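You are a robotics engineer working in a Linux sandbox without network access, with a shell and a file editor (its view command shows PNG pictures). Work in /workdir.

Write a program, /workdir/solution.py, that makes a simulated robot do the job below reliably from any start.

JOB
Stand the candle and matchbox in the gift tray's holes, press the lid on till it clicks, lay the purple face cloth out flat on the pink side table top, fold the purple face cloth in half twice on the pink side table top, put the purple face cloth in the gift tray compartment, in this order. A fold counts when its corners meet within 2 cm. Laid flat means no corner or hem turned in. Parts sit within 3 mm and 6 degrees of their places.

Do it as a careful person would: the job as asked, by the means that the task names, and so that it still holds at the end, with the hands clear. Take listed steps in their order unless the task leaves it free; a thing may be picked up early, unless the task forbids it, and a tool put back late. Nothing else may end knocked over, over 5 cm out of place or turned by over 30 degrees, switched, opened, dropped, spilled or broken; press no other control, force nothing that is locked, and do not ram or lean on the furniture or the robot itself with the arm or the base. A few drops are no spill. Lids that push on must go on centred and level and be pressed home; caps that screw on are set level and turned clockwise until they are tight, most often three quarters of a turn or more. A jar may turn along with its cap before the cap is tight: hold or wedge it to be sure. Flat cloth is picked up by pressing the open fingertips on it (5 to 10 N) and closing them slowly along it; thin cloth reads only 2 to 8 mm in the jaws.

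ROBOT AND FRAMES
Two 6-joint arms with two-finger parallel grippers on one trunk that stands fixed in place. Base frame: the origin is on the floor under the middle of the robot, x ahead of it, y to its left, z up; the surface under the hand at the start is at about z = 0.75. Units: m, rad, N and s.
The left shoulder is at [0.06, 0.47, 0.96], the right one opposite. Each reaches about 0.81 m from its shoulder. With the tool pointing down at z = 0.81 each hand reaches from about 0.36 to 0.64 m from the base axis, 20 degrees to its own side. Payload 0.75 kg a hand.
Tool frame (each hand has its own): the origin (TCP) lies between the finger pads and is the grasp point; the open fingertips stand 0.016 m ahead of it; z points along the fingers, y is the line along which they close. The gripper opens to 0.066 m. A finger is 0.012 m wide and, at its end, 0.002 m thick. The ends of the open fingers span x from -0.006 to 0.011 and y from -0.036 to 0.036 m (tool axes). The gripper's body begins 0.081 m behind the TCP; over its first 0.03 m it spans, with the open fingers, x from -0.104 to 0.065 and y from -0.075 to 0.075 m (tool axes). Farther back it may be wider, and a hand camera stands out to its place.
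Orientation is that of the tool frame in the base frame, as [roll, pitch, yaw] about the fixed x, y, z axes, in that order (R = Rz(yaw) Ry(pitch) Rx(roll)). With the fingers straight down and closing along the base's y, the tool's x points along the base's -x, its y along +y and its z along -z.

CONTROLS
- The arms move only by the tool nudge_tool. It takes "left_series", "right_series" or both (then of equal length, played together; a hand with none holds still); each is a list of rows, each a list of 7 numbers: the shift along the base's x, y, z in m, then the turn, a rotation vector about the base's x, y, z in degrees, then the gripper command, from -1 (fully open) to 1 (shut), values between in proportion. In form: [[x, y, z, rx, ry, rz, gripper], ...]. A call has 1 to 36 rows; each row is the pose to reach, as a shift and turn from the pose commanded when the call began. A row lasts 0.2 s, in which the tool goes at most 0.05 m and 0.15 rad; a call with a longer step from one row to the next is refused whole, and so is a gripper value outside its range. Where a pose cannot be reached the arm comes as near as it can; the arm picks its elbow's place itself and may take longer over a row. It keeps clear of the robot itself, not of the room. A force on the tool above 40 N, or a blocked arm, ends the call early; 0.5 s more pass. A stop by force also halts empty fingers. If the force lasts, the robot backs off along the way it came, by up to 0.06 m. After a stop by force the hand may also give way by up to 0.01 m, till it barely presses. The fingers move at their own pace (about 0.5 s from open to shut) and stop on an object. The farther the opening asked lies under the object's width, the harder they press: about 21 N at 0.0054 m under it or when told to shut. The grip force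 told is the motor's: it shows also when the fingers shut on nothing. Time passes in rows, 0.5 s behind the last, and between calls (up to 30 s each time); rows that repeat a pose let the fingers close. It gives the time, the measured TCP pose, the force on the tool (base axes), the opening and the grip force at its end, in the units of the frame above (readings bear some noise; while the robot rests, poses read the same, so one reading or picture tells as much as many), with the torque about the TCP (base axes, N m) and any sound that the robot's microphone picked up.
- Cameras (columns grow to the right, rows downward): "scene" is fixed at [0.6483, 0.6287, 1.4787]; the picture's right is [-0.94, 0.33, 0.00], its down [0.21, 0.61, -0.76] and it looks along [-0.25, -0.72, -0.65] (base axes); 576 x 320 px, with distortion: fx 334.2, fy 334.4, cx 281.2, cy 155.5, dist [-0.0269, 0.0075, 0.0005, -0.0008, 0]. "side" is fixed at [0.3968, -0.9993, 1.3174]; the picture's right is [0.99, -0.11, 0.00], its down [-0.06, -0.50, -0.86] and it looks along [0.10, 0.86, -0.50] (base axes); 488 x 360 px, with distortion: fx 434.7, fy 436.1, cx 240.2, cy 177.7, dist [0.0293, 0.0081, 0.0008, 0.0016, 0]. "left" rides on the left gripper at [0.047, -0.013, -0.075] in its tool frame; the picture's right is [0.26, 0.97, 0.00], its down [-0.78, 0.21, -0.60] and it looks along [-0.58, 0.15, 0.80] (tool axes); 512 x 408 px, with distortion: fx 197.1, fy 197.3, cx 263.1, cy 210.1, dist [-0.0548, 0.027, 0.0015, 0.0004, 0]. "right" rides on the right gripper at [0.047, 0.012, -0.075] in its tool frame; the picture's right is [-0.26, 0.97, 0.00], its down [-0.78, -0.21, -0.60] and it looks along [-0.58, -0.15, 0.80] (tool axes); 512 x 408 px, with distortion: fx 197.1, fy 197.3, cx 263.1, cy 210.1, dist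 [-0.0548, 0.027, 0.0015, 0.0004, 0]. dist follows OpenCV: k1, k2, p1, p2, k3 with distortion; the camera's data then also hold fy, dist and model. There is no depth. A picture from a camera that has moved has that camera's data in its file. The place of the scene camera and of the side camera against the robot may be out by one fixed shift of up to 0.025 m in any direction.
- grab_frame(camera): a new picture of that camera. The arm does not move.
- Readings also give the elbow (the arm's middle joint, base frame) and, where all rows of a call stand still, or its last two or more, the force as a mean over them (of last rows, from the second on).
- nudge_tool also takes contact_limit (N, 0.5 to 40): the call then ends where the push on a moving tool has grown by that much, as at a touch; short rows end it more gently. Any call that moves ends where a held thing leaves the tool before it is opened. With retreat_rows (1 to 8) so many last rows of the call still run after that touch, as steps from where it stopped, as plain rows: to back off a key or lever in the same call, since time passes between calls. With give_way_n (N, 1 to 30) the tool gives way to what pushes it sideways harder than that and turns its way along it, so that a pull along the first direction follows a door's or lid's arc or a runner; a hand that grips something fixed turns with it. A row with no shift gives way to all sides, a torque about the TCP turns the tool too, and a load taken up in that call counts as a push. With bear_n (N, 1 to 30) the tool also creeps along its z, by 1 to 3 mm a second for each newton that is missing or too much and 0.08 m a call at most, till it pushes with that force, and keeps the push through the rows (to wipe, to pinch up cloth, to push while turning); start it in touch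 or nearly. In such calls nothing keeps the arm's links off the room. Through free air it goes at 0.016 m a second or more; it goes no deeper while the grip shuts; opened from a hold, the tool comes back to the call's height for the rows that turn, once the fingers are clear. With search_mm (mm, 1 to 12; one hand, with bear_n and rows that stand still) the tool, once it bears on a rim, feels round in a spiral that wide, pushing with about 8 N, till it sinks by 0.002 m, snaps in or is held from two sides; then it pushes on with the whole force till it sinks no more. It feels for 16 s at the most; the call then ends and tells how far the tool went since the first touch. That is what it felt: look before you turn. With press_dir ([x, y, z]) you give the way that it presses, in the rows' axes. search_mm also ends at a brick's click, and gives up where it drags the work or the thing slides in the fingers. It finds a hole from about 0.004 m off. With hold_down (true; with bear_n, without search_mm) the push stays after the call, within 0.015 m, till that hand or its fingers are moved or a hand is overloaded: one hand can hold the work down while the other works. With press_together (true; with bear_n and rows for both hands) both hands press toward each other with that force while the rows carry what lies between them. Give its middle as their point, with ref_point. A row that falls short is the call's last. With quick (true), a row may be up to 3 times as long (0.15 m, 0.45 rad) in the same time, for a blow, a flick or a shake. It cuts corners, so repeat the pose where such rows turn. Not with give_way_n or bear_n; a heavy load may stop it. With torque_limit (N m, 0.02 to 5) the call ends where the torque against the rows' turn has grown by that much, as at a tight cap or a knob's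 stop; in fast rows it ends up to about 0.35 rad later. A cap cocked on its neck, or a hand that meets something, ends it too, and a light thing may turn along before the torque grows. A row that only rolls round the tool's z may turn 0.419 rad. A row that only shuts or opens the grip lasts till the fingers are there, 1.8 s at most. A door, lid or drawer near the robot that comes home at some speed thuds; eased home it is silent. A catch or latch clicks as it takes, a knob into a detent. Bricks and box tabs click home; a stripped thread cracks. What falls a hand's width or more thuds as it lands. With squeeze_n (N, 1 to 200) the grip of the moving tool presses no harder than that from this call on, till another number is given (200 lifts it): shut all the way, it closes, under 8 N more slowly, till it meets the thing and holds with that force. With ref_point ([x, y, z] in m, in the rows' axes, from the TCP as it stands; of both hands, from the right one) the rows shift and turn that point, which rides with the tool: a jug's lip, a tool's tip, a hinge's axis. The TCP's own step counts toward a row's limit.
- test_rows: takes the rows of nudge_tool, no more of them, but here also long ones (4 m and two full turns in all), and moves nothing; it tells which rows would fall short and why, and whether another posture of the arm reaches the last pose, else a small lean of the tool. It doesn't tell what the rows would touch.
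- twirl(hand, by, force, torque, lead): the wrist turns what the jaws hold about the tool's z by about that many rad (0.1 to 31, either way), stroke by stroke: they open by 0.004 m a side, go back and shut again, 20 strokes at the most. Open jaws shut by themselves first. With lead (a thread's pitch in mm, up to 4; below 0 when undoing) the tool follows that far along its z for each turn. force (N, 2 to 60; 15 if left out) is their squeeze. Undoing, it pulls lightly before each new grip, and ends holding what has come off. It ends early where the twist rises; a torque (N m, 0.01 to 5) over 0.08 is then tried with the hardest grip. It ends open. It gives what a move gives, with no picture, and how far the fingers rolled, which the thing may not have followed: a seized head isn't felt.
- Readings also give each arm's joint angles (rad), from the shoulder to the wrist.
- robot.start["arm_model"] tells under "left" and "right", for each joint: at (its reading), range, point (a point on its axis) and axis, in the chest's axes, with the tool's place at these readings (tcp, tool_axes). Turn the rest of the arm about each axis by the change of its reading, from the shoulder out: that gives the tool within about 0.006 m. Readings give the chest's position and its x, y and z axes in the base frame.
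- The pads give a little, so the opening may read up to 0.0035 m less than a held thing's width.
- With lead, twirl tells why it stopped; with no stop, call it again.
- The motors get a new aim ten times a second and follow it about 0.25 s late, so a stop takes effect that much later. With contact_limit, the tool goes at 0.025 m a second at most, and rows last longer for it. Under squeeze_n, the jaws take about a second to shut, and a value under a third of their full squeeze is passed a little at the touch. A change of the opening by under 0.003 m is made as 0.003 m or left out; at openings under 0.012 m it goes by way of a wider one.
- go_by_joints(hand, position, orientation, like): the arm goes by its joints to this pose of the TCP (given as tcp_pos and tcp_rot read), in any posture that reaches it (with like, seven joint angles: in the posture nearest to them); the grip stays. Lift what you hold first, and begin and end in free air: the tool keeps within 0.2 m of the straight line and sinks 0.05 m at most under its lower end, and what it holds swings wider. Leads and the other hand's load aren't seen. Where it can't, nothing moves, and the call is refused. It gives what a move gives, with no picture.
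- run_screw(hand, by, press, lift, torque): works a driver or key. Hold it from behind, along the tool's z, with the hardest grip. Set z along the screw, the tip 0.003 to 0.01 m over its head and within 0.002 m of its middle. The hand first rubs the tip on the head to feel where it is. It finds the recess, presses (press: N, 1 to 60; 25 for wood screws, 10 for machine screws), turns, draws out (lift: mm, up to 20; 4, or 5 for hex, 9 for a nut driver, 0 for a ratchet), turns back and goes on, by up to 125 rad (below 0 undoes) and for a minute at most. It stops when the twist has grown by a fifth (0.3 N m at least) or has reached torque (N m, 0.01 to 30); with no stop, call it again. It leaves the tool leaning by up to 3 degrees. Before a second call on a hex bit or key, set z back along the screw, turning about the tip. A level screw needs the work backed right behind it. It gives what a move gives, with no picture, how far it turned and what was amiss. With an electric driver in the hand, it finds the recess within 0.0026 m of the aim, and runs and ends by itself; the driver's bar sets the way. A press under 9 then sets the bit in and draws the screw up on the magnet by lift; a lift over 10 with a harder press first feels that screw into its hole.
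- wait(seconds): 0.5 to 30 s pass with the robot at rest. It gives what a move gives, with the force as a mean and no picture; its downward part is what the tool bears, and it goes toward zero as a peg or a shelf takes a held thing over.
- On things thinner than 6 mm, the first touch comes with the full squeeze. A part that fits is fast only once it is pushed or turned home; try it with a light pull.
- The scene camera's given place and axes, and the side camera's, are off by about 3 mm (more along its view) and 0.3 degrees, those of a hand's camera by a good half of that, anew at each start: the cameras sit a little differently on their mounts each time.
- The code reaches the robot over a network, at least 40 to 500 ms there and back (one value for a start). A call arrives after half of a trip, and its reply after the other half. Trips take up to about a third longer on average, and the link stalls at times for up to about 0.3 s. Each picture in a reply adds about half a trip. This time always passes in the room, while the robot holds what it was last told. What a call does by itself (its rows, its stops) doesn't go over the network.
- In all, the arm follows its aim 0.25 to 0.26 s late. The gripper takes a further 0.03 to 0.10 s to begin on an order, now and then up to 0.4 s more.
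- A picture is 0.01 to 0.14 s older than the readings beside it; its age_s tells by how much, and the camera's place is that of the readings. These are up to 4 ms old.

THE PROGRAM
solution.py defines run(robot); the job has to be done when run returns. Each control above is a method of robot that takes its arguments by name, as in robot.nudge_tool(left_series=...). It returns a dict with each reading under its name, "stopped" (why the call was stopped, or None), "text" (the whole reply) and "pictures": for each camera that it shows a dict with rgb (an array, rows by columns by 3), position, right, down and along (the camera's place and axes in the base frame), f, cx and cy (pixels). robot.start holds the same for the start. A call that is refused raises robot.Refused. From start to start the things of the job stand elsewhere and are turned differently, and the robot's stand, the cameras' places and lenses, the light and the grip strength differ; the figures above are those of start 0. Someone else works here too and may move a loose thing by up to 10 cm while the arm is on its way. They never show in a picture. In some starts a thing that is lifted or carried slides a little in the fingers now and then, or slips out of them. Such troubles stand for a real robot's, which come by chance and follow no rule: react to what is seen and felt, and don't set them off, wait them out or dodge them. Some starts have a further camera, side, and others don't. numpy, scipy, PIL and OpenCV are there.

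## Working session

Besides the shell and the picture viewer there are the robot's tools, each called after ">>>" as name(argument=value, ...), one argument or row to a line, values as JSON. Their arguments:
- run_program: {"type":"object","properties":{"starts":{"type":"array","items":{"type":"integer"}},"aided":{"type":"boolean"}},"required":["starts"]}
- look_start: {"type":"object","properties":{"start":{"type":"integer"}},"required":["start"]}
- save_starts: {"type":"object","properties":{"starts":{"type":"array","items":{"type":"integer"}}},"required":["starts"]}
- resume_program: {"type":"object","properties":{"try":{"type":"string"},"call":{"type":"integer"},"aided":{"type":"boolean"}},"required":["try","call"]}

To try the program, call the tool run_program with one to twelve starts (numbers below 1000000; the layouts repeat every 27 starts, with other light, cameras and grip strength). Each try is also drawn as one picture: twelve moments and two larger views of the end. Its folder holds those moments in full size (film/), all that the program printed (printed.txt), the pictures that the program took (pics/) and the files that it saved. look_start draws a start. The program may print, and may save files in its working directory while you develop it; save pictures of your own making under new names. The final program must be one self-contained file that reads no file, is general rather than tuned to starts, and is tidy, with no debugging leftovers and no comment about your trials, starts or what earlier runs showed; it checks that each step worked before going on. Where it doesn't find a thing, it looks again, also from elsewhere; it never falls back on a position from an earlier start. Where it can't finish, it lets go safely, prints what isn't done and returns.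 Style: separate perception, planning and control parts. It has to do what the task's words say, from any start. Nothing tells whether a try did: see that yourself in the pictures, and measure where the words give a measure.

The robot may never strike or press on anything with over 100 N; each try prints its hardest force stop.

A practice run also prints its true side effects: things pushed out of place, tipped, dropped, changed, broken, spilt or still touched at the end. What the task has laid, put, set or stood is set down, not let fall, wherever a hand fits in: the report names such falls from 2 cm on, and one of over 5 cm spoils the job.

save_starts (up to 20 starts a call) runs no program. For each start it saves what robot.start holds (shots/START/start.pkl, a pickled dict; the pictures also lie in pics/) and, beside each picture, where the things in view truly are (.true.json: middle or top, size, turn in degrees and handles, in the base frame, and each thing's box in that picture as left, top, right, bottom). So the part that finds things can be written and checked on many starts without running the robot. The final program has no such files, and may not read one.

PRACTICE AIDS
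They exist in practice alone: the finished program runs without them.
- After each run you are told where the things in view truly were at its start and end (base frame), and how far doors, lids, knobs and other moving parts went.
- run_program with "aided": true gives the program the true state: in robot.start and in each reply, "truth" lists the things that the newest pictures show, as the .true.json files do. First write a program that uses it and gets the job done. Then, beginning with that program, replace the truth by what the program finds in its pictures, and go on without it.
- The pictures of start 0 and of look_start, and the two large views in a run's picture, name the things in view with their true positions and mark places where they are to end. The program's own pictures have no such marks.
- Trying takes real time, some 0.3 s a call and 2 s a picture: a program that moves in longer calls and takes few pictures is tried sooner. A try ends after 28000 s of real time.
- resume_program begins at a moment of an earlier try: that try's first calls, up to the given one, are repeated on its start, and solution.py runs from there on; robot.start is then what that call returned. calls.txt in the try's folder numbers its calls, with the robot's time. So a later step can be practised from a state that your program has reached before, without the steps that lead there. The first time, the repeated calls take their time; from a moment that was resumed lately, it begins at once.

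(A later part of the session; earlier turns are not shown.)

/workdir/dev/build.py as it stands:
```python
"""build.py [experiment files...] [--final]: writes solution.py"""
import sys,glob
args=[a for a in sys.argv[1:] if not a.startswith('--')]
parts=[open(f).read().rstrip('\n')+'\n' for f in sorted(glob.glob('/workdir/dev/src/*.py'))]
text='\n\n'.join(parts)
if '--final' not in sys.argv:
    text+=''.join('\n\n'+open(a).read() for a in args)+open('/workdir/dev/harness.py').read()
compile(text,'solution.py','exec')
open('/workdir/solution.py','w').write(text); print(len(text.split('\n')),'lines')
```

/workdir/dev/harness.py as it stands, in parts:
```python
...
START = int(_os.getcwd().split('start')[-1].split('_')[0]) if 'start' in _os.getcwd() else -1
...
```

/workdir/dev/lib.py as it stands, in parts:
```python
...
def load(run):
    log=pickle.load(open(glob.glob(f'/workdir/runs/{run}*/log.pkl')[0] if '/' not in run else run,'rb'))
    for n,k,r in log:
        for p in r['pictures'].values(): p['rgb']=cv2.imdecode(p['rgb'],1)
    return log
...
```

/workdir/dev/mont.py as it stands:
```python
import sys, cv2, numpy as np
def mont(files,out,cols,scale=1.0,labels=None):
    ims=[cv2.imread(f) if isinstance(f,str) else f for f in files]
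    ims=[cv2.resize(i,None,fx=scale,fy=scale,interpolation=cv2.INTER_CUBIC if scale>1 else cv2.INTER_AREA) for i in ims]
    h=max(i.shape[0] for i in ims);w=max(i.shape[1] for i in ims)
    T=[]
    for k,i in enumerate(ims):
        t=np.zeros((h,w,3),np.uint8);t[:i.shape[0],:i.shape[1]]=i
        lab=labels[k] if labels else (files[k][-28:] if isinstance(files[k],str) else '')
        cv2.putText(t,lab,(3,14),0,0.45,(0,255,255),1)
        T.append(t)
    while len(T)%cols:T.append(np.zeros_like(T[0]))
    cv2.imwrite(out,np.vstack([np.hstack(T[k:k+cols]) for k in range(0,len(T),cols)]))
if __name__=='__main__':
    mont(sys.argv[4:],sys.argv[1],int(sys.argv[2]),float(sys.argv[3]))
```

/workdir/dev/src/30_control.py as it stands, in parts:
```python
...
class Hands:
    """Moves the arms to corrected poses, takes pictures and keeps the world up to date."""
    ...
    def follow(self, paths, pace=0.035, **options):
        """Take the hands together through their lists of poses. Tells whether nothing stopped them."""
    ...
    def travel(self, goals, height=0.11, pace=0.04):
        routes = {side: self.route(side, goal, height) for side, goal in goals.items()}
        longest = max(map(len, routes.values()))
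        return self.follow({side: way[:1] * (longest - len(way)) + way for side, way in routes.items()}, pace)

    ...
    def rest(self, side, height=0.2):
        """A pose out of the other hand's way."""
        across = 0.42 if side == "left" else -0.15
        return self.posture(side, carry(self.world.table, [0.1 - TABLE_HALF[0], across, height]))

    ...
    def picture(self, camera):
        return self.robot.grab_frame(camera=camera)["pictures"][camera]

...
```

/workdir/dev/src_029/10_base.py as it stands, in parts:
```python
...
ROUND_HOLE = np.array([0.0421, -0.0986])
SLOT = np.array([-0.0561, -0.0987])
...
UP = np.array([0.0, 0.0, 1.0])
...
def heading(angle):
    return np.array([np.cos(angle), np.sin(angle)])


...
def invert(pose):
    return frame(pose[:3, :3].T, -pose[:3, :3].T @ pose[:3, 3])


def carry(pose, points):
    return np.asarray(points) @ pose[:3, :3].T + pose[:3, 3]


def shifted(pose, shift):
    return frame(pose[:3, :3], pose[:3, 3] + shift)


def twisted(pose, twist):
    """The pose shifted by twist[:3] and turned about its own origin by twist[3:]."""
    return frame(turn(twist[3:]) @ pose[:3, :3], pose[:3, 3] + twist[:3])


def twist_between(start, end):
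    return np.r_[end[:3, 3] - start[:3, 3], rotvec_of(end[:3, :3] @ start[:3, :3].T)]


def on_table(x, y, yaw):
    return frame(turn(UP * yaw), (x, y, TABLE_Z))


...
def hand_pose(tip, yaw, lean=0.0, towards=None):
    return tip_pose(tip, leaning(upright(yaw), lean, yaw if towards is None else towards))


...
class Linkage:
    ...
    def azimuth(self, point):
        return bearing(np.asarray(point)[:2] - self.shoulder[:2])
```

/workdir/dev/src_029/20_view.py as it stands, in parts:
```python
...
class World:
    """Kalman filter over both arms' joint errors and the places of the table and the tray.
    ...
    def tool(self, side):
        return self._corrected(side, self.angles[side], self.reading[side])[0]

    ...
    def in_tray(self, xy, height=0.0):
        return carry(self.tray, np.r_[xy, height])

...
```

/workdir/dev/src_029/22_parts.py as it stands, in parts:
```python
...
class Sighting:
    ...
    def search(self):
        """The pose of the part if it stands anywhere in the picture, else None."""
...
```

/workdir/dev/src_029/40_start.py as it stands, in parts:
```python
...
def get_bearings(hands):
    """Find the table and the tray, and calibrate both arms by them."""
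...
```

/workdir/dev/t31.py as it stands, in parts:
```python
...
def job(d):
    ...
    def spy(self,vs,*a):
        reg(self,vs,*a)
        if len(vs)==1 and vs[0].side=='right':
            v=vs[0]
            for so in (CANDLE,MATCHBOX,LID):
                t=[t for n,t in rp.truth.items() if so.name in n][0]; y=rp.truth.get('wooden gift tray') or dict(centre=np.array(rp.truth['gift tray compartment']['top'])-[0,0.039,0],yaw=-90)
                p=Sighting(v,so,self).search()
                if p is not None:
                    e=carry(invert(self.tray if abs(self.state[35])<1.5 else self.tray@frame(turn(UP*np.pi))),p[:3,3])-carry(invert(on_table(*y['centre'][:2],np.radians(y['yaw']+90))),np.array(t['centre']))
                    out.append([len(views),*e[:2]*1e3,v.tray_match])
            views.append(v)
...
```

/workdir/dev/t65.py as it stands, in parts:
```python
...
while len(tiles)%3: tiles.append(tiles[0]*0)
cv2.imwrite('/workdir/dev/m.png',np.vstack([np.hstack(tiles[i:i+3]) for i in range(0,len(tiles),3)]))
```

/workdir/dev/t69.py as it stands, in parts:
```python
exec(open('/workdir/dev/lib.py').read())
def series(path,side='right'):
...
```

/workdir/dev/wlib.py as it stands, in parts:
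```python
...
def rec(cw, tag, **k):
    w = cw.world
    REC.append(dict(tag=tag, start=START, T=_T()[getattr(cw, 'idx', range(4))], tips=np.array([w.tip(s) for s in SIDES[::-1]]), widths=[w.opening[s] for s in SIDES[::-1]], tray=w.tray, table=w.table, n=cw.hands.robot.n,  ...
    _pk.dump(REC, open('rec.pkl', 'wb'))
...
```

```bash
cd /workdir; cat > dev/t70.py <<'EOF'
exec(open('/workdir/dev/lib.py').read())
log=load(sys.argv[1]); word=sys.argv[2]; ims=[]; T={}
for n,(name,kw,r) in enumerate(log):
    for t in r.get('truth',[]) or []: T[t['name']]=t
    if name=='grab_frame' and int(sys.argv[3])<=n<=int(sys.argv[4]):
        t=next(v for k,v in T.items() if word in k); y=T['wooden gift tray']
        rel=carry(invert(on_table(*y['centre'][:2],np.radians(y['yaw']+90))),np.array(t['centre']))
        print(n,(rel-np.r_[SLOT if word=='match' else ROUND_HOLE,0])*1e3,t['yaw'],t['tilt'],t.get('foot_top_z'),'tray',y['centre'],y['yaw'],y['tilt'])
        im=np.ascontiguousarray(list(r['pictures'].values())[0]['rgb'][...,::-1]); cv2.putText(im,str(n),(5,25),0,0.8,(255,255,255),2); ims.append(im)
ims=ims[:int(sys.argv[5])] if len(sys.argv)>5 else ims
while len(ims)%3: ims.append(ims[0]*0)
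cv2.imwrite('/workdir/dev/m.png',np.vstack([np.hstack(ims[i:i+3]) for i in range(0,len(ims),3)]))
EOF
python3 dev/t70.py 030_start84 match 68 140 6
```

```text
68 [  91.1 -126.3   19. ] 56.0 0 [0.75, 0.787] tray [0.411, -0.178, 0.762] -90.0 0
70 [ 0.1 -2.3 60. ] 90.0 0 [0.791, 0.828] tray [0.411, -0.178, 0.762] -90.0 0
72 [-1.9 -0.3 49. ] 90.0 1 [0.779, 0.818] tray [0.411, -0.178, 0.762] -90.0 0
80 [-0.9 -3.3 32. ] 90.0 21 [0.755, 0.809] tray [0.411, -0.176, 0.762] -90.0 0
82 [-0.9 -3.3 51. ] 90.0 21 [0.775, 0.828] tray [0.408, -0.177, 0.762] -90.0 0
84 [-2.9 -0.3 54. ] 91.0 4 [0.784, 0.824] tray [0.408, -0.177, 0.762] -90.0 0
88 [ 1.1  3.7 51. ] 91.0 4 [0.781, 0.821] tray [0.408, -0.177, 0.762] -90.0 0
96 [-0.9 -1.3 32. ] 90.0 22 [0.755, 0.809] tray [0.409, -0.175, 0.762] -90.0 0
98 [-0.16 -1.3  55.  ] 90.0 22 [0.778, 0.832] tray [0.405, -0.176, 0.762] -91.0 0
100 [ 0.84 -1.28 54.  ] 91.0 2 [0.785, 0.823] tray [0.405, -0.176, 0.762] -91.0 0
104 [ 3.84 -1.23 49.  ] 90.0 3 [0.78, 0.819] tray [0.405, -0.176, 0.762] -91.0 0
111 [ 3.78  1.77 48.  ] 90.0 2 [0.778, 0.817] tray [0.405, -0.176, 0.762] -91.0 0
115 [ 0.84 -1.28 51.  ] 90.0 2 [0.782, 0.82] tray [0.405, -0.176, 0.762] -91.0 0
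122 [ 4.82 -0.21 48.  ] 90.0 2 [0.779, 0.817] tray [0.405, -0.176, 0.762] -91.0 0
125 [ 3.75  3.77 51.  ] 90.0 2 [0.782, 0.82] tray [0.405, -0.176, 0.762] -91.0 0
133 [ 0.85 -2.28 32.  ] 91.0 21 [0.755, 0.809] tray [0.405, -0.176, 0.762] -91.0 0
135 [-0.16 -1.3  60.  ] 90.0 22 [0.783, 0.837] tray [0.403, -0.176, 0.762] -91.0 0
137 [ 1.75  3.74 59.  ] 91.0 1 [0.79, 0.827] tray [0.403, -0.176, 0.762] -91.0 0
```

View /workdir/dev/m.png

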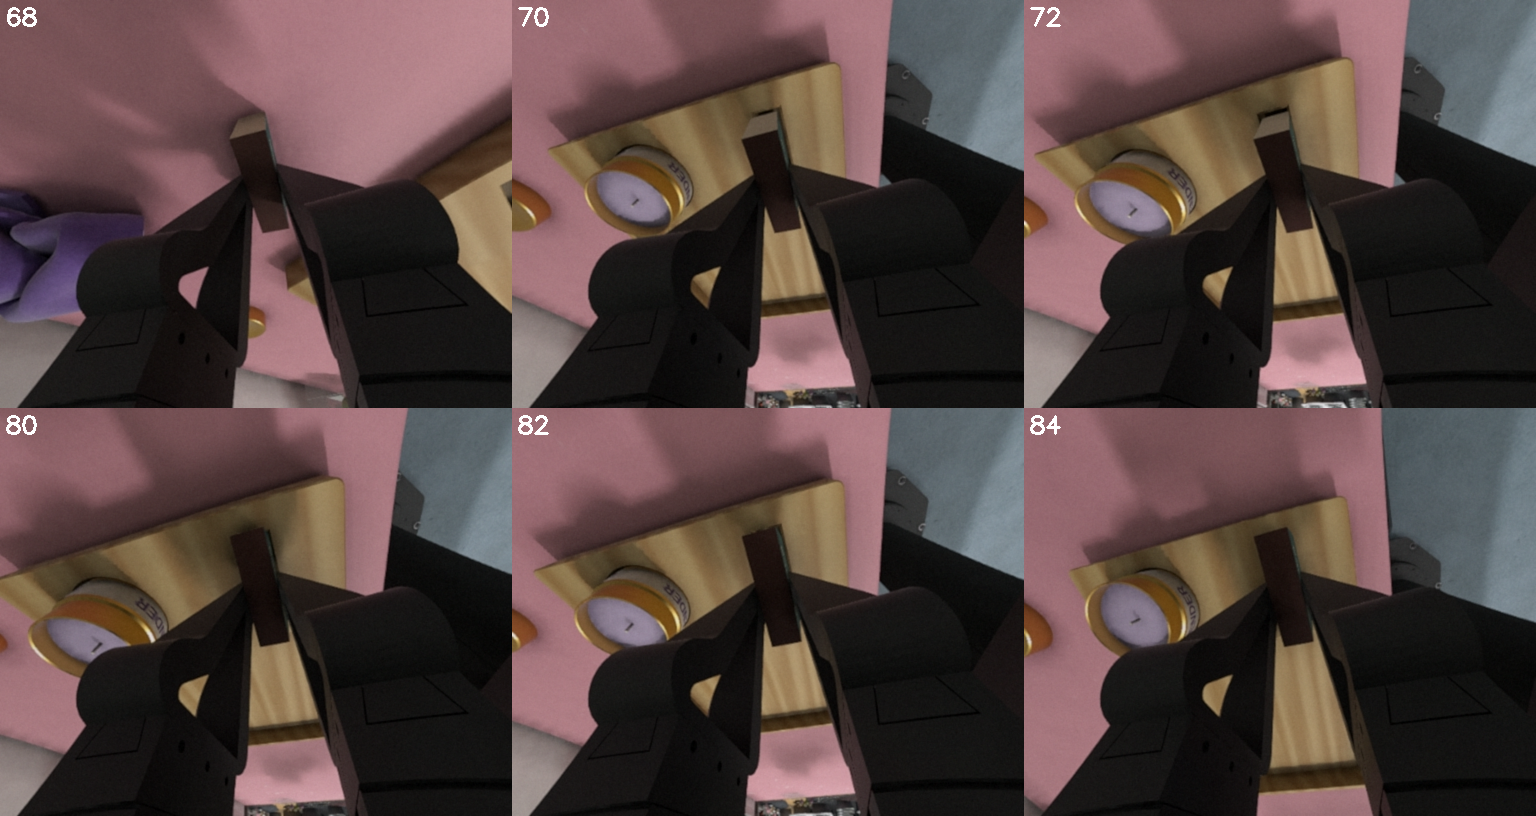

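```bash
cd /workdir; cat > dev/e19.py <<'EOF'
def run(robot):
    hands = Hands(robot, World(robot.start)); get_bearings(hands); w = hands.world; rng = np.random.default_rng(START); out = []
    hands.travel({'left': hands.rest('left')}); hands.gap['right'] = 0.02
    for trial in range(16):
        place, yaw = (SLOT, -np.pi / 2) if trial % 8 < 4 else (ROUND_HOLE, 0.3)
        goal = hand_pose(w.in_tray(place + rng.uniform(-0.01, 0.01, 2), 0.07), yaw)
        hands.travel({'right': shifted(goal, UP * 0.012)}, 0.08, 0.02); kind = trial % 4; res = []; fix = np.zeros(6)
        radial = np.r_[heading(w.linkage['right'].azimuth(goal[:3, 3])), 0]
        for k in range(4):
            if kind == 0: hands.follow({'right': [goal]}, 0.02)
            else:
                scale, pace = [(1, 0.004), (1, 0.008), (0.6, 0.002)][kind - 1]
                aim = twisted(goal, fix); start = twisted(aim, scale * np.r_[0.015 * np.cross(UP, radial) + 0.02 * UP, 0.04 * radial])
                hands.follow({'right': [start, aim]}, pace)
            miss = twist_between(w.tool('right'), goal); fix += miss; res.append(miss)
        before = w.tool('right'); hands.follow({'right': [shifted(twisted(goal, fix - miss) if kind else goal, -0.012 * UP)]}, 0.003)
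        res.append(twist_between(before, w.tool('right')) + np.r_[0.012 * UP, 0, 0, 0]); out.append((kind, res)); _pk.dump(out, open('rec.pkl', 'wb'))
EOF
python3 dev/build.py dev/wlib.py dev/e19.py
cat > dev/t71.py <<'EOF'
import pickle,glob,sys,numpy as np
np.set_printoptions(precision=1,suppress=True,linewidth=200)
R=[r for f in glob.glob(f'/workdir/runs/{sys.argv[1]}*/rec.pkl') for r in pickle.load(open(f,'rb'))]
for kind in sorted({r[0] for r in R}):
    A=np.array([r[1] for r in R if r[0]==kind])*1e3; print('kind',kind,len(A))
    for k in range(A.shape[1]): print('  ',k,'rms',np.sqrt((A[:,k]**2).mean(0)),'lateral',np.sort(np.linalg.norm(A[:,k,:2],axis=1)))
EOF
```

```text
2172 lines
```

>>> run_program(
  starts=[84,86,90],
  aided=true,
)

```text
start 84: the program ran to its end; ended at 265 s after 100 calls; force stops 0; side effects: none; picture: runs/031_start84/film.png
truly, at the start (base frame, m): lavender tin candle middle [0.609, -0.122, 0.776], turned 155.0 degrees; teal matchbox middle [0.446, -0.404, 0.768], turned 56.0 degrees; gold tin lid middle [0.616, -0.286, 0.758], turned 146.0 degrees; purple face cloth middle [0.622, -0.488, 0.771], its own corners [[0.595, -0.413, 0.756], [0.572, -0.511, 0.753], [0.69, -0.614, 0.753], [0.663, -0.389, 0.754]], 33% lying open; pink side table top top [0.533, -0.058, 0.75], turned -90.0 degrees; gift tray compartment top [0.412, -0.141, 0.755], turned -90.0 degrees; wooden gift tray middle [0.412, -0.18, 0.762], turned -90.0 degrees; toy frog middle [0.702, 0.053, 0.814], turned -104.0 degrees; toy mouse middle [0.708, 0.104, 0.803], turned -104.0 degrees; toy duck middle [0.71, 0.138, 0.792], turned -98.0 degrees; toy crab middle [0.698, 0.176, 0.797], turned -98.0 degrees; toy owl middle [0.762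, 0.051, 0.846], turned -104.0 degrees; toy pig middle [0.761, 0.099, 0.847], turned -104.0 degrees; toy lamb middle [0.698, 0.212, 0.796], turned -98.0 degrees; clear display stand middle [0.734, 0.126, 0.783], turned -90.0 degrees
truly, at the end (base frame, m): lavender tin candle middle [0.609, -0.122, 0.776], turned 155.0 degrees; teal matchbox middle [0.446, -0.404, 0.768], turned 56.0 degrees; gold tin lid middle [0.616, -0.286, 0.758], turned 146.0 degrees; purple face cloth middle [0.622, -0.488, 0.771], its own corners [[0.595, -0.413, 0.756], [0.572, -0.511, 0.753], [0.69, -0.614, 0.753], [0.663, -0.389, 0.754]], 33% lying open; pink side table top top [0.533, -0.058, 0.75], turned -90.0 degrees; gift tray compartment top [0.412, -0.141, 0.755], turned -90.0 degrees; wooden gift tray middle [0.412, -0.18, 0.762], turned -90.0 degrees; small film bag middle [0.493, 0.506, 0.752]; pink table drawer middle [0.427, 0.387, 0.675], slid to 0.0 (shut 0.0, open 0.21); snow globe middle [0.669, 0.475, 0.894], turned -90.0 degrees; steel tweezers middle [0.318, 0.592, 0.754], turned 1.0 degrees; tweezers leaf middle [0.305, 0.601, 0.755], turned to -0.0 degrees (shut 6.0, open 0.0); boxed eraser middle [0.656, 0.356, 0.782], turned -94.0 degrees; clear craft case lid middle [0.681, 0.341, 0.82], turned to -0.0 degrees (shut 0.0, open 170.0); pink bauble middle [0.655, 0.28, 0.785], turned -90.0 degrees; upper organiser drawer middle [0.666, 0.477, 0.816], slid to 0.0 (shut 0.0, open 0.062)
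truly, parts that move: pink table drawer slides from 0 (shut) to 210 (open) mm: 0 at the start, 0 to 0 on the way, 0 at the end; tweezers leaf turns from 6 (shut) to 0 (open) degrees: -0 at the start, -0 to -0 on the way, -0 at the end; clear craft case lid turns from 0 (shut) to 170 (open) degrees: -0 at the start, -0 to -0 on the way, -0 at the end; upper organiser drawer slides from 0 (shut) to 62 (open) mm: 0 at the start, 0 to 0 on the way, 0 at the end
calls 100 real 174

start 86: the program ran to its end; ended at 223 s after 100 calls; force stops 0; side effects: none; picture: runs/031_start86/film.png
truly, at the start (base frame, m): lavender tin candle middle [0.611, -0.149, 0.776], turned -18.0 degrees; teal matchbox middle [0.462, -0.452, 0.768], turned -38.0 degrees; gold tin lid middle [0.596, -0.263, 0.758], turned -99.0 degrees; purple face cloth middle [0.589, -0.503, 0.773], its own corners [[0.588, -0.426, 0.753], [0.544, -0.511, 0.753], [0.623, -0.64, 0.753], [0.658, -0.42, 0.754]], 32% lying open; pink side table top top [0.533, -0.058, 0.75], turned -90.0 degrees; gift tray compartment top [0.412, -0.141, 0.755], turned -90.0 degrees; wooden gift tray middle [0.412, -0.18, 0.762], turned -90.0 degrees; toy frog middle [0.702, 0.053, 0.814], turned -104.0 degrees; toy mouse middle [0.708, 0.104, 0.803], turned -104.0 degrees; toy duck middle [0.71, 0.138, 0.792], turned -98.0 degrees; toy crab middle [0.698, 0.176, 0.797], turned -98.0 degrees; toy owl middle [0.762, 0.051, 0.846], turned -104.0 degrees; toy lamb middle [0.698, 0.212, 0.796], turned -98.0 degrees; toy pig middle [0.761, 0.099, 0.847], turned -104.0 degrees; clear display stand middle [0.734, 0.126, 0.783], turned -90.0 degrees; pink bauble middle [0.655, 0.28, 0.785], turned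 -90.0 degrees
truly, at the end (base frame, m): lavender tin candle middle [0.611, -0.149, 0.776], turned -18.0 degrees; teal matchbox middle [0.462, -0.452, 0.768], turned -38.0 degrees; gold tin lid middle [0.596, -0.263, 0.758], turned -99.0 degrees; purple face cloth middle [0.589, -0.503, 0.773], its own corners [[0.588, -0.426, 0.753], [0.544, -0.511, 0.753], [0.623, -0.64, 0.753], [0.658, -0.42, 0.754]], 32% lying open; pink side table top top [0.533, -0.058, 0.75], turned -90.0 degrees; gift tray compartment top [0.412, -0.141, 0.755], turned -90.0 degrees; wooden gift tray middle [0.412, -0.18, 0.762], turned -90.0 degrees; small film bag middle [0.494, 0.506, 0.752]; pink table drawer middle [0.427, 0.387, 0.675], slid to 0.0 (shut 0.0, open 0.21); steel tweezers middle [0.318, 0.592, 0.754], turned 1.0 degrees; snow globe middle [0.67, 0.475, 0.894], turned -90.0 degrees; tweezers leaf middle [0.305, 0.6, 0.755], turned to -0.0 degrees (shut 6.0, open 0.0); boxed eraser middle [0.656, 0.356, 0.782], turned -94.0 degrees; clear craft case lid middle [0.681, 0.341, 0.82], turned to -0.0 degrees (shut 0.0, open 170.0); pink bauble middle [0.655, 0.28, 0.785], turned -90.0 degrees; candle tin middle [0.337, 0.639, 0.763], turned -90.0 degrees
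truly, parts that move: pink table drawer slides from 0 (shut) to 210 (open) mm: 0 at the start, 0 to 0 on the way, 0 at the end; tweezers leaf turns from 6 (shut) to 0 (open) degrees: -0 at the start, -0 to -0 on the way, -0 at the end; clear craft case lid turns from 0 (shut) to 170 (open) degrees: -0 at the start, -0 to -0 on the way, -0 at the end; upper organiser drawer slides from 0 (shut) to 62 (open) mm: 0 at the start, 0 to 0 on the way, 0 at the end
calls 100 real 156

start 90: the program ran to its end; ended at 243 s after 100 calls; force stops 0; side effects: none; picture: runs/031_start90/film.png
truly, at the start (base frame, m): lavender tin candle middle [0.572, -0.156, 0.776], turned -130.0 degrees; teal matchbox middle [0.58, -0.246, 0.768], turned -173.0 degrees; gold tin lid middle [0.628, -0.32, 0.758], turned -125.0 degrees; purple face cloth middle [0.522, -0.507, 0.772], its own corners [[0.511, -0.437, 0.754], [0.475, -0.531, 0.753], [0.571, -0.641, 0.753], [0.578, -0.413, 0.754]], 33% lying open; pink side table top top [0.533, -0.058, 0.75], turned -90.0 degrees; gift tray compartment top [0.412, -0.141, 0.755], turned -90.0 degrees; wooden gift tray middle [0.412, -0.18, 0.762], turned -90.0 degrees; toy frog middle [0.702, 0.053, 0.814], turned -104.0 degrees; toy mouse middle [0.708, 0.104, 0.803], turned -104.0 degrees; toy duck middle [0.71, 0.138, 0.792], turned -98.0 degrees; toy crab middle [0.698, 0.176, 0.797], turned -98.0 degrees; toy owl middle [0.762, 0.051, 0.846], turned -104.0 degrees; toy pig middle [0.761, 0.099, 0.847], turned -104.0 degrees; clear display stand middle [0.734, 0.126, 0.783], turned -90.0 degrees; toy lamb middle [0.698, 0.212, 0.796], turned -98.0 degrees
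truly, at the end (base frame, m): lavender tin candle middle [0.572, -0.156, 0.776], turned -130.0 degrees; teal matchbox middle [0.58, -0.246, 0.768], turned -173.0 degrees; gold tin lid middle [0.628, -0.32, 0.758], turned -125.0 degrees; purple face cloth middle [0.522, -0.507, 0.772], its own corners [[0.511, -0.437, 0.754], [0.475, -0.531, 0.753], [0.571, -0.641, 0.753], [0.578, -0.413, 0.754]], 33% lying open; pink side table top top [0.533, -0.058, 0.75], turned -90.0 degrees; gift tray compartment top [0.412, -0.141, 0.755], turned -90.0 degrees; wooden gift tray middle [0.412, -0.18, 0.762], turned -90.0 degrees; small film bag middle [0.493, 0.506, 0.752]; steel tweezers middle [0.318, 0.592, 0.754], turned 1.0 degrees; snow globe middle [0.669, 0.475, 0.894], turned -90.0 degrees; boxed eraser middle [0.656, 0.356, 0.782], turned -94.0 degrees; clear craft case lid middle [0.681, 0.341, 0.82], turned to -0.0 degrees (shut 0.0, open 170.0); candle tin middle [0.337, 0.639, 0.763], turned -90.0 degrees; pink bauble middle [0.655, 0.28, 0.785], turned -90.0 degrees; upper organiser drawer middle [0.666, 0.477, 0.816], slid to 0.0 (shut 0.0, open 0.062); candle tin middle [0.259, 0.638, 0.763], turned -90.0 degrees
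truly, parts that move: clear craft case lid turns from 0 (shut) to 170 (open) degrees: -0 at the start, -0 to -0 on the way, -0 at the end; upper organiser drawer slides from 0 (shut) to 62 (open) mm: 0 at the start, 0 to 0 on the way, 0 at the end; pale pink case lid turns from 0 (shut) to 170 (open) degrees: 0 at the start, 0 to 0 on the way, 0 at the end; bright pink case lid turns from 0 (shut) to 170 (open) degrees: 0 at the start, 0 to 0 on the way, 0 at the end
calls 100 real 169
```

```bash
cd /workdir; python3 dev/t71.py 031
```

```text
kind 0 12
   0 rms [1.1 1.4 0.9 4.6 5.6 3.8] lateral [0.2 0.4 0.8 1.  1.2 1.4 1.5 1.9 2.4 2.6 2.7 2.8]
   1 rms [0.9 0.7 1.2 5.  4.7 4.2] lateral [0.3 0.4 0.5 0.5 0.7 1.2 1.2 1.3 1.4 1.5 1.6 1.9]
   2 rms [1.1 1.1 1.2 5.5 5.4 5.5] lateral [0.4 0.6 0.6 1.  1.  1.5 1.6 1.9 2.  2.  2.1 2.1]
   3 rms [1.4 0.6 1.1 4.8 5.6 5. ] lateral [0.2 0.4 1.  1.1 1.1 1.1 1.3 1.3 1.6 1.9 2.3 2.8]
   4 rms [2.  1.5 2.5 7.2 8.3 9.2] lateral [0.7 1.  1.7 2.  2.2 2.3 2.4 2.6 2.9 2.9 3.6 4.1]
kind 1 12
   0 rms [1.  1.2 1.6 4.3 5.3 5.1] lateral [0.5 0.7 0.9 1.  1.3 1.4 1.6 1.7 1.8 2.  2.4 2.5]
   1 rms [1.6 1.7 1.6 6.1 8.  7.8] lateral [0.2 0.8 1.4 1.9 2.  2.1 2.3 2.4 2.5 2.6 3.3 3.8]
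   2 rms [0.9 1.2 1.3 4.2 6.2 6.1] lateral [0.2 0.3 0.5 0.7 0.9 1.2 1.2 1.3 1.9 2.  2.2 2.7]
   3 rms [0.9 1.1 1.5 7.3 5.4 6.3] lateral [0.3 0.3 0.5 0.6 0.6 0.6 0.9 1.1 1.6 2.4 2.4 2.5]
   4 rms [0.9 1.4 1.4 6.5 7.2 7.3] lateral [0.6 0.6 0.8 1.  1.2 1.8 2.  2.  2.  2.1 2.2 2.5]
kind 2 12
   0 rms [1.3 0.9 2.1 3.4 3.6 4.6] lateral [0.5 0.6 0.7 0.8 0.8 1.1 1.5 1.6 1.9 2.4 2.5 2.5]
   1 rms [1.7 1.2 2.5 5.1 5.4 6.5] lateral [0.3 1.2 1.2 1.3 1.5 1.6 1.8 2.3 2.3 2.4 2.7 3.7]
   2 rms [1.2 1.4 1.2 5.  3.6 4.8] lateral [0.2 0.8 0.9 1.3 1.4 1.6 1.7 2.1 2.2 2.2 2.4 3.6]
   3 rms [1.3 1.5 1.2 5.7 5.4 4.2] lateral [0.9 1.1 1.3 1.4 1.5 1.7 1.7 1.8 2.  2.  2.3 4.2]
   4 rms [1.1 1.1 1.1 6.1 4.9 7.1] lateral [0.4 0.7 0.7 0.7 1.  1.5 1.7 1.8 1.8 1.8 2.3 2.8]
kind 3 12
   0 rms [1.1 1.4 2.  4.8 5.4 6.4] lateral [0.5 0.9 1.1 1.1 1.1 1.4 2.  2.  2.1 2.2 2.3 3.3]
   1 rms [1.2 1.8 2.2 6.  7.3 9. ] lateral [0.6 0.9 0.9 1.  1.1 1.8 1.9 2.  2.9 3.1 3.3 3.7]
   2 rms [1.1 1.4 1.3 5.4 5.2 6.6] lateral [0.5 0.9 1.3 1.3 1.5 1.6 1.6 1.8 1.8 1.9 2.6 2.9]
   3 rms [1.  1.2 1.3 5.7 6.4 6.2] lateral [0.6 0.6 1.1 1.3 1.3 1.5 1.7 1.8 1.9 2.  2.1 2.2]
   4 rms [1.6 0.9 1.6 6.8 6.  6.7] lateral [0.6 0.7 0.7 0.9 0.9 1.  1.5 1.5 2.  2.1 3.  3.6]
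```

```bash
cd /workdir; python3 - <<'EOF'
import glob,re
for d in sorted(glob.glob('runs/030_*')+glob.glob('runs/025_*')):
    L=open(d+'/trace.txt').read().split('\n'); out=[]
    for i,l in enumerate(L[:-4]):
        if l.startswith('SETTLED') and re.search(r' r n[3-9] .* g1.00',L[i+1]) and 'grab' not in L[i+2]:
            F=lambda s:re.search(r'F\[(.*?)\]',s).group(1) if 'F[' in s else ''
            nxt=next(x for x in L[i:] if x.startswith('R ') and 'SLIP' not in x) if any(x.startswith('R ') and 'SLIP' not in x for x in L[i:]) else ''
            if ' r n' in L[i+2]: out.append('%s %s | %s | %s | %s %s'%(L[i+1].split()[0],str(eval(l.split()[1])[:3]),F(L[i+1]),F(L[i+2]),'bear' if 'bear' in L[i+3] else 'up',nxt[2:16]))
        if 'R click' in l: break
    print(d); print('\n'.join('   '+o for o in out[:6]))
EOF
```

```text
runs/025_start10
   #44 [-1.3, 1.5, -2.2] | 0.3, 0.4, 2.5 | 1.1, 0.1, 2.1 | bear candle  51 [1,
   #77 [1.2, 2.1, 2.2] | 0.5, -0.9, 3.1 | -0.3, 0.1, 4.5 | bear matchbox  84 [
   #106 [-1.9, -1.7, -0.2] | 2.3, 1.1, 4.2 | 2.1, 0.4, 3.2 | bear lid  113 [-1,1
runs/025_start18
   #38 [0, -0.4, -0.7] | 0.3, 0.6, 0.1 | 1.1, -0.7, 2.1 | bear candle  45 [0,
   #70 [-1.2, 0.5, -2.3] | -5.0, -1.6, 7.3 | -1.8, -1.7, 13.1 | bear nothome matchb
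   #84 [-1.1, -1.7, -1.9] | -4.8, -4.0, 25.5 | 0.5, 0.5, -2.9 | up matchbox  102 
   #95 [0.7, -0.7, 0.4] | 1.2, 0.7, 1.5 | -0.4, -1.3, 8.4 | bear matchbox  102 
   #123 [0.3, -0.3, 0.1] | 0.6, 1.1, 2.2 | 1.0, 0.4, 2.0 | bear lid  130 [-1,0
runs/025_start2
   #43 [1.5, 2.4, 3.7] | 0.0, -0.3, 0.9 | 0.1, -0.7, 3.0 | bear candle  50 [0,
   #71 [-0.2, 0.5, -1.5] | 1.5, -0.5, 1.1 | 0.5, -1.1, 8.5 | bear matchbox  78 [
   #106 [0.9, 0.4, 0.7] | 0.4, 0.3, 1.8 | 0.8, 0.0, 1.7 | bear lid  113 [0,1,
runs/025_start22
   #41 [-0.9, 0.4, -0.3] | 1.5, -0.7, 1.1 | -0.1, -0.2, 4.8 | bear candle  48 [0,
   #75 [-0.3, -0.3, 0.1] | 0.9, 0.6, 2.1 | 1.5, 1.2, 2.8 | bear matchbox  82 [
   #101 [0.1, -0.1, -0.5] | 0.7, 0.0, 1.5 | 0.5, 0.3, 4.5 | bear lid  108 [1,0,
runs/030_start79
   #31 [-0.5, -0.1, 0] | 1.3, -0.4, 0.7 | 0.4, -0.2, 4.1 | bear candle  38 [0,
   #60 [-0.2, -1.3, -2] | 2.0, 0.1, 1.8 | 1.4, 0.4, 2.3 | bear matchbox  67 [
   #90 [-1.3, -1.4, 0.9] | 1.7, 0.9, 2.1 | -0.6, -1.1, 3.5 | bear lid  97 [0,0,5
runs/030_start80
   #40 [0.1, 0.1, 1.7] | 1.8, -0.4, 0.7 | -0.7, -0.6, 4.3 | bear candle  47 [0,
   #69 [1.9, 1.6, -0.6] | -1.0, -0.1, 0.3 | 0.1, -0.7, 2.4 | bear matchbox  76 [
   #104 [0.2, -0.5, -0.4] | 1.4, 1.0, 2.2 | 1.0, 0.7, 2.4 | bear nothome lid 10
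   #117 [-0.6, -1.4, -0.9] | 0.9, -0.2, 1.7 | 0.3, -0.9, 2.4 | bear lid  124 [1,0,
runs/030_start81
   #31 [-2.7, -2.4, -0.1] | 0.2, -0.5, 1.4 | 0.1, 0.6, 1.3 | bear candle  38 [1,
   #60 [0.1, -1.3, 0.9] | 0.6, 0.9, 2.2 | 1.3, -0.7, 3.7 | bear matchbox  67 [
   #88 [2.7, 2.9, -0.5] | 0.1, -1.4, 1.5 | -0.8, -1.9, 2.7 | bear lid  95 [-1,0,
runs/030_start82
   #34 [0.6, 0.2, -0.2] | 0.6, 0.7, 0.9 | -0.1, 0.7, 2.2 | bear candle  41 [0,
   #62 [-2.3, 0.9, -2.6] | 0.9, -0.2, 2.1 | 1.0, 0.1, 9.1 | bear matchbox  69 [
   #90 [0.1, -0.5, -0.4] | -0.4, -0.7, 9.4 | -0.7, -0.3, -3.5 | up lid  108 [-1,0
   #101 [2.2, 0.3, 0.1] | 0.8, 0.5, 2.2 | -1.1, 0.0, 3.5 | bear lid  108 [-1,0
runs/030_start83
   #28 [-0.2, 0.1, -0.6] | 0.9, -0.2, 0.9 | 0.3, 0.7, 0.2 | bear candle  35 [0,
   #56 [-1.4, 0.8, -1.9] | 1.4, -0.4, 2.1 | -0.3, -0.1, 3.0 | bear matchbox  63 [
   #93 [-0.7, -0.2, 0.3] | 0.5, -0.2, 2.4 | 1.3, 0.6, 1.2 | bear lid  100 [0,0,
runs/030_start84
   #50 [0.7, 0.3, -0.4] | 1.1, -0.7, 0.5 | -1.0, -0.9, 5.5 | bear candle  57 [-1
   #77 [-3.7, -2.4, -2.8] | -1.6, -2.9, 13.1 | -6.0, -6.2, 27.1 | bear nothome matchb
   #93 [0.6, -0.2, -0.1] | -0.6, -0.9, 12.4 | -2.4, -5.0, 26.5 | bear nothome matchb
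   #109 [-1.2, -2, 1.5] | -1.2, 2.1, 13.3 | -0.3, -0.3, -2.4 | up nothome matchb
   #120 [-1, -2.4, 2] | -1.2, 2.3, 12.0 | 3.3, 3.2, -3.2 | up nothome matchb
   #130 [-2.2, -3, -2.3] | -0.1, 1.7, 9.8 | -1.7, -2.6, 13.8 | bear nothome matchb
runs/030_start85
   #36 [-0.2, 0.3, 0.6] | 1.1, 0.0, 2.5 | 0.2, 0.4, 3.2 | bear candle  43 [2,
   #64 [1.5, -0.3, 2] | 0.7, 0.4, 2.3 | 1.0, 0.5, 1.9 | bear matchbox  71 [
   #102 [-1.4, -2, -1.4] | 1.5, 1.1, 2.4 | 1.0, 1.2, 1.9 | bear lid  109 [1,-1
runs/030_start86
   #32 [0, 0.8, 2.4] | 1.8, -0.1, 1.3 | -0.3, 0.0, 3.4 | bear candle  39 [0,
   #61 [1.6, -0.3, -1] | -1.0, -0.2, 2.0 | -2.2, -0.9, 3.6 | bear matchbox  68 [
   #97 [1.3, 0.1, 0] | -0.2, 0.8, 1.0 | -0.3, -0.1, 1.9 | bear lid  104 [0,1,
runs/030_start87
   #50 [0.3, -0.5, -1.3] | -1.4, -0.9, 0.8 | -3.9, -1.4, 8.6 | bear candle  57 [1,
   #82 [-0.9, 1.8, 1] | 1.5, 0.3, 2.4 | 1.1, -0.5, 2.5 | bear matchbox  89 [
   #113 [1.8, 0.1, 0.2] | 2.0, -0.1, 1.6 | 1.4, -0.1, 2.5 | bear lid  120 [1,0,
runs/030_start88
   #30 [0, -0.6, -0.1] | 0.1, 0.6, 2.1 | 0.0, -0.1, 0.9 | bear candle  37 [1,
   #54 [-0.4, -0.2, -0.5] | 1.2, 0.6, 1.2 | 1.2, 1.6, 3.7 | bear matchbox  61 [
   #89 [-0.8, -0.2, -0.9] | 0.0, 0.0, 2.6 | -0.7, 0.9, 2.4 | bear lid  96 [-1,0,
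runs/030_start89

runs/030_start90
   #35 [0.9, -2, 0.3] | 0.1, 1.8, 1.5 | -0.8, 0.9, 7.1 | bear candle  42 [0,
   #66 [-2.1, 0.1, -1.8] | 1.6, 0.2, 1.7 | 2.1, -1.2, 5.5 | bear matchbox  73 [
   #97 [-1.3, -1, -0.3] | 1.8, 1.4, 2.3 | 1.0, -0.9, 2.2 | bear lid  104 [0,0,
```

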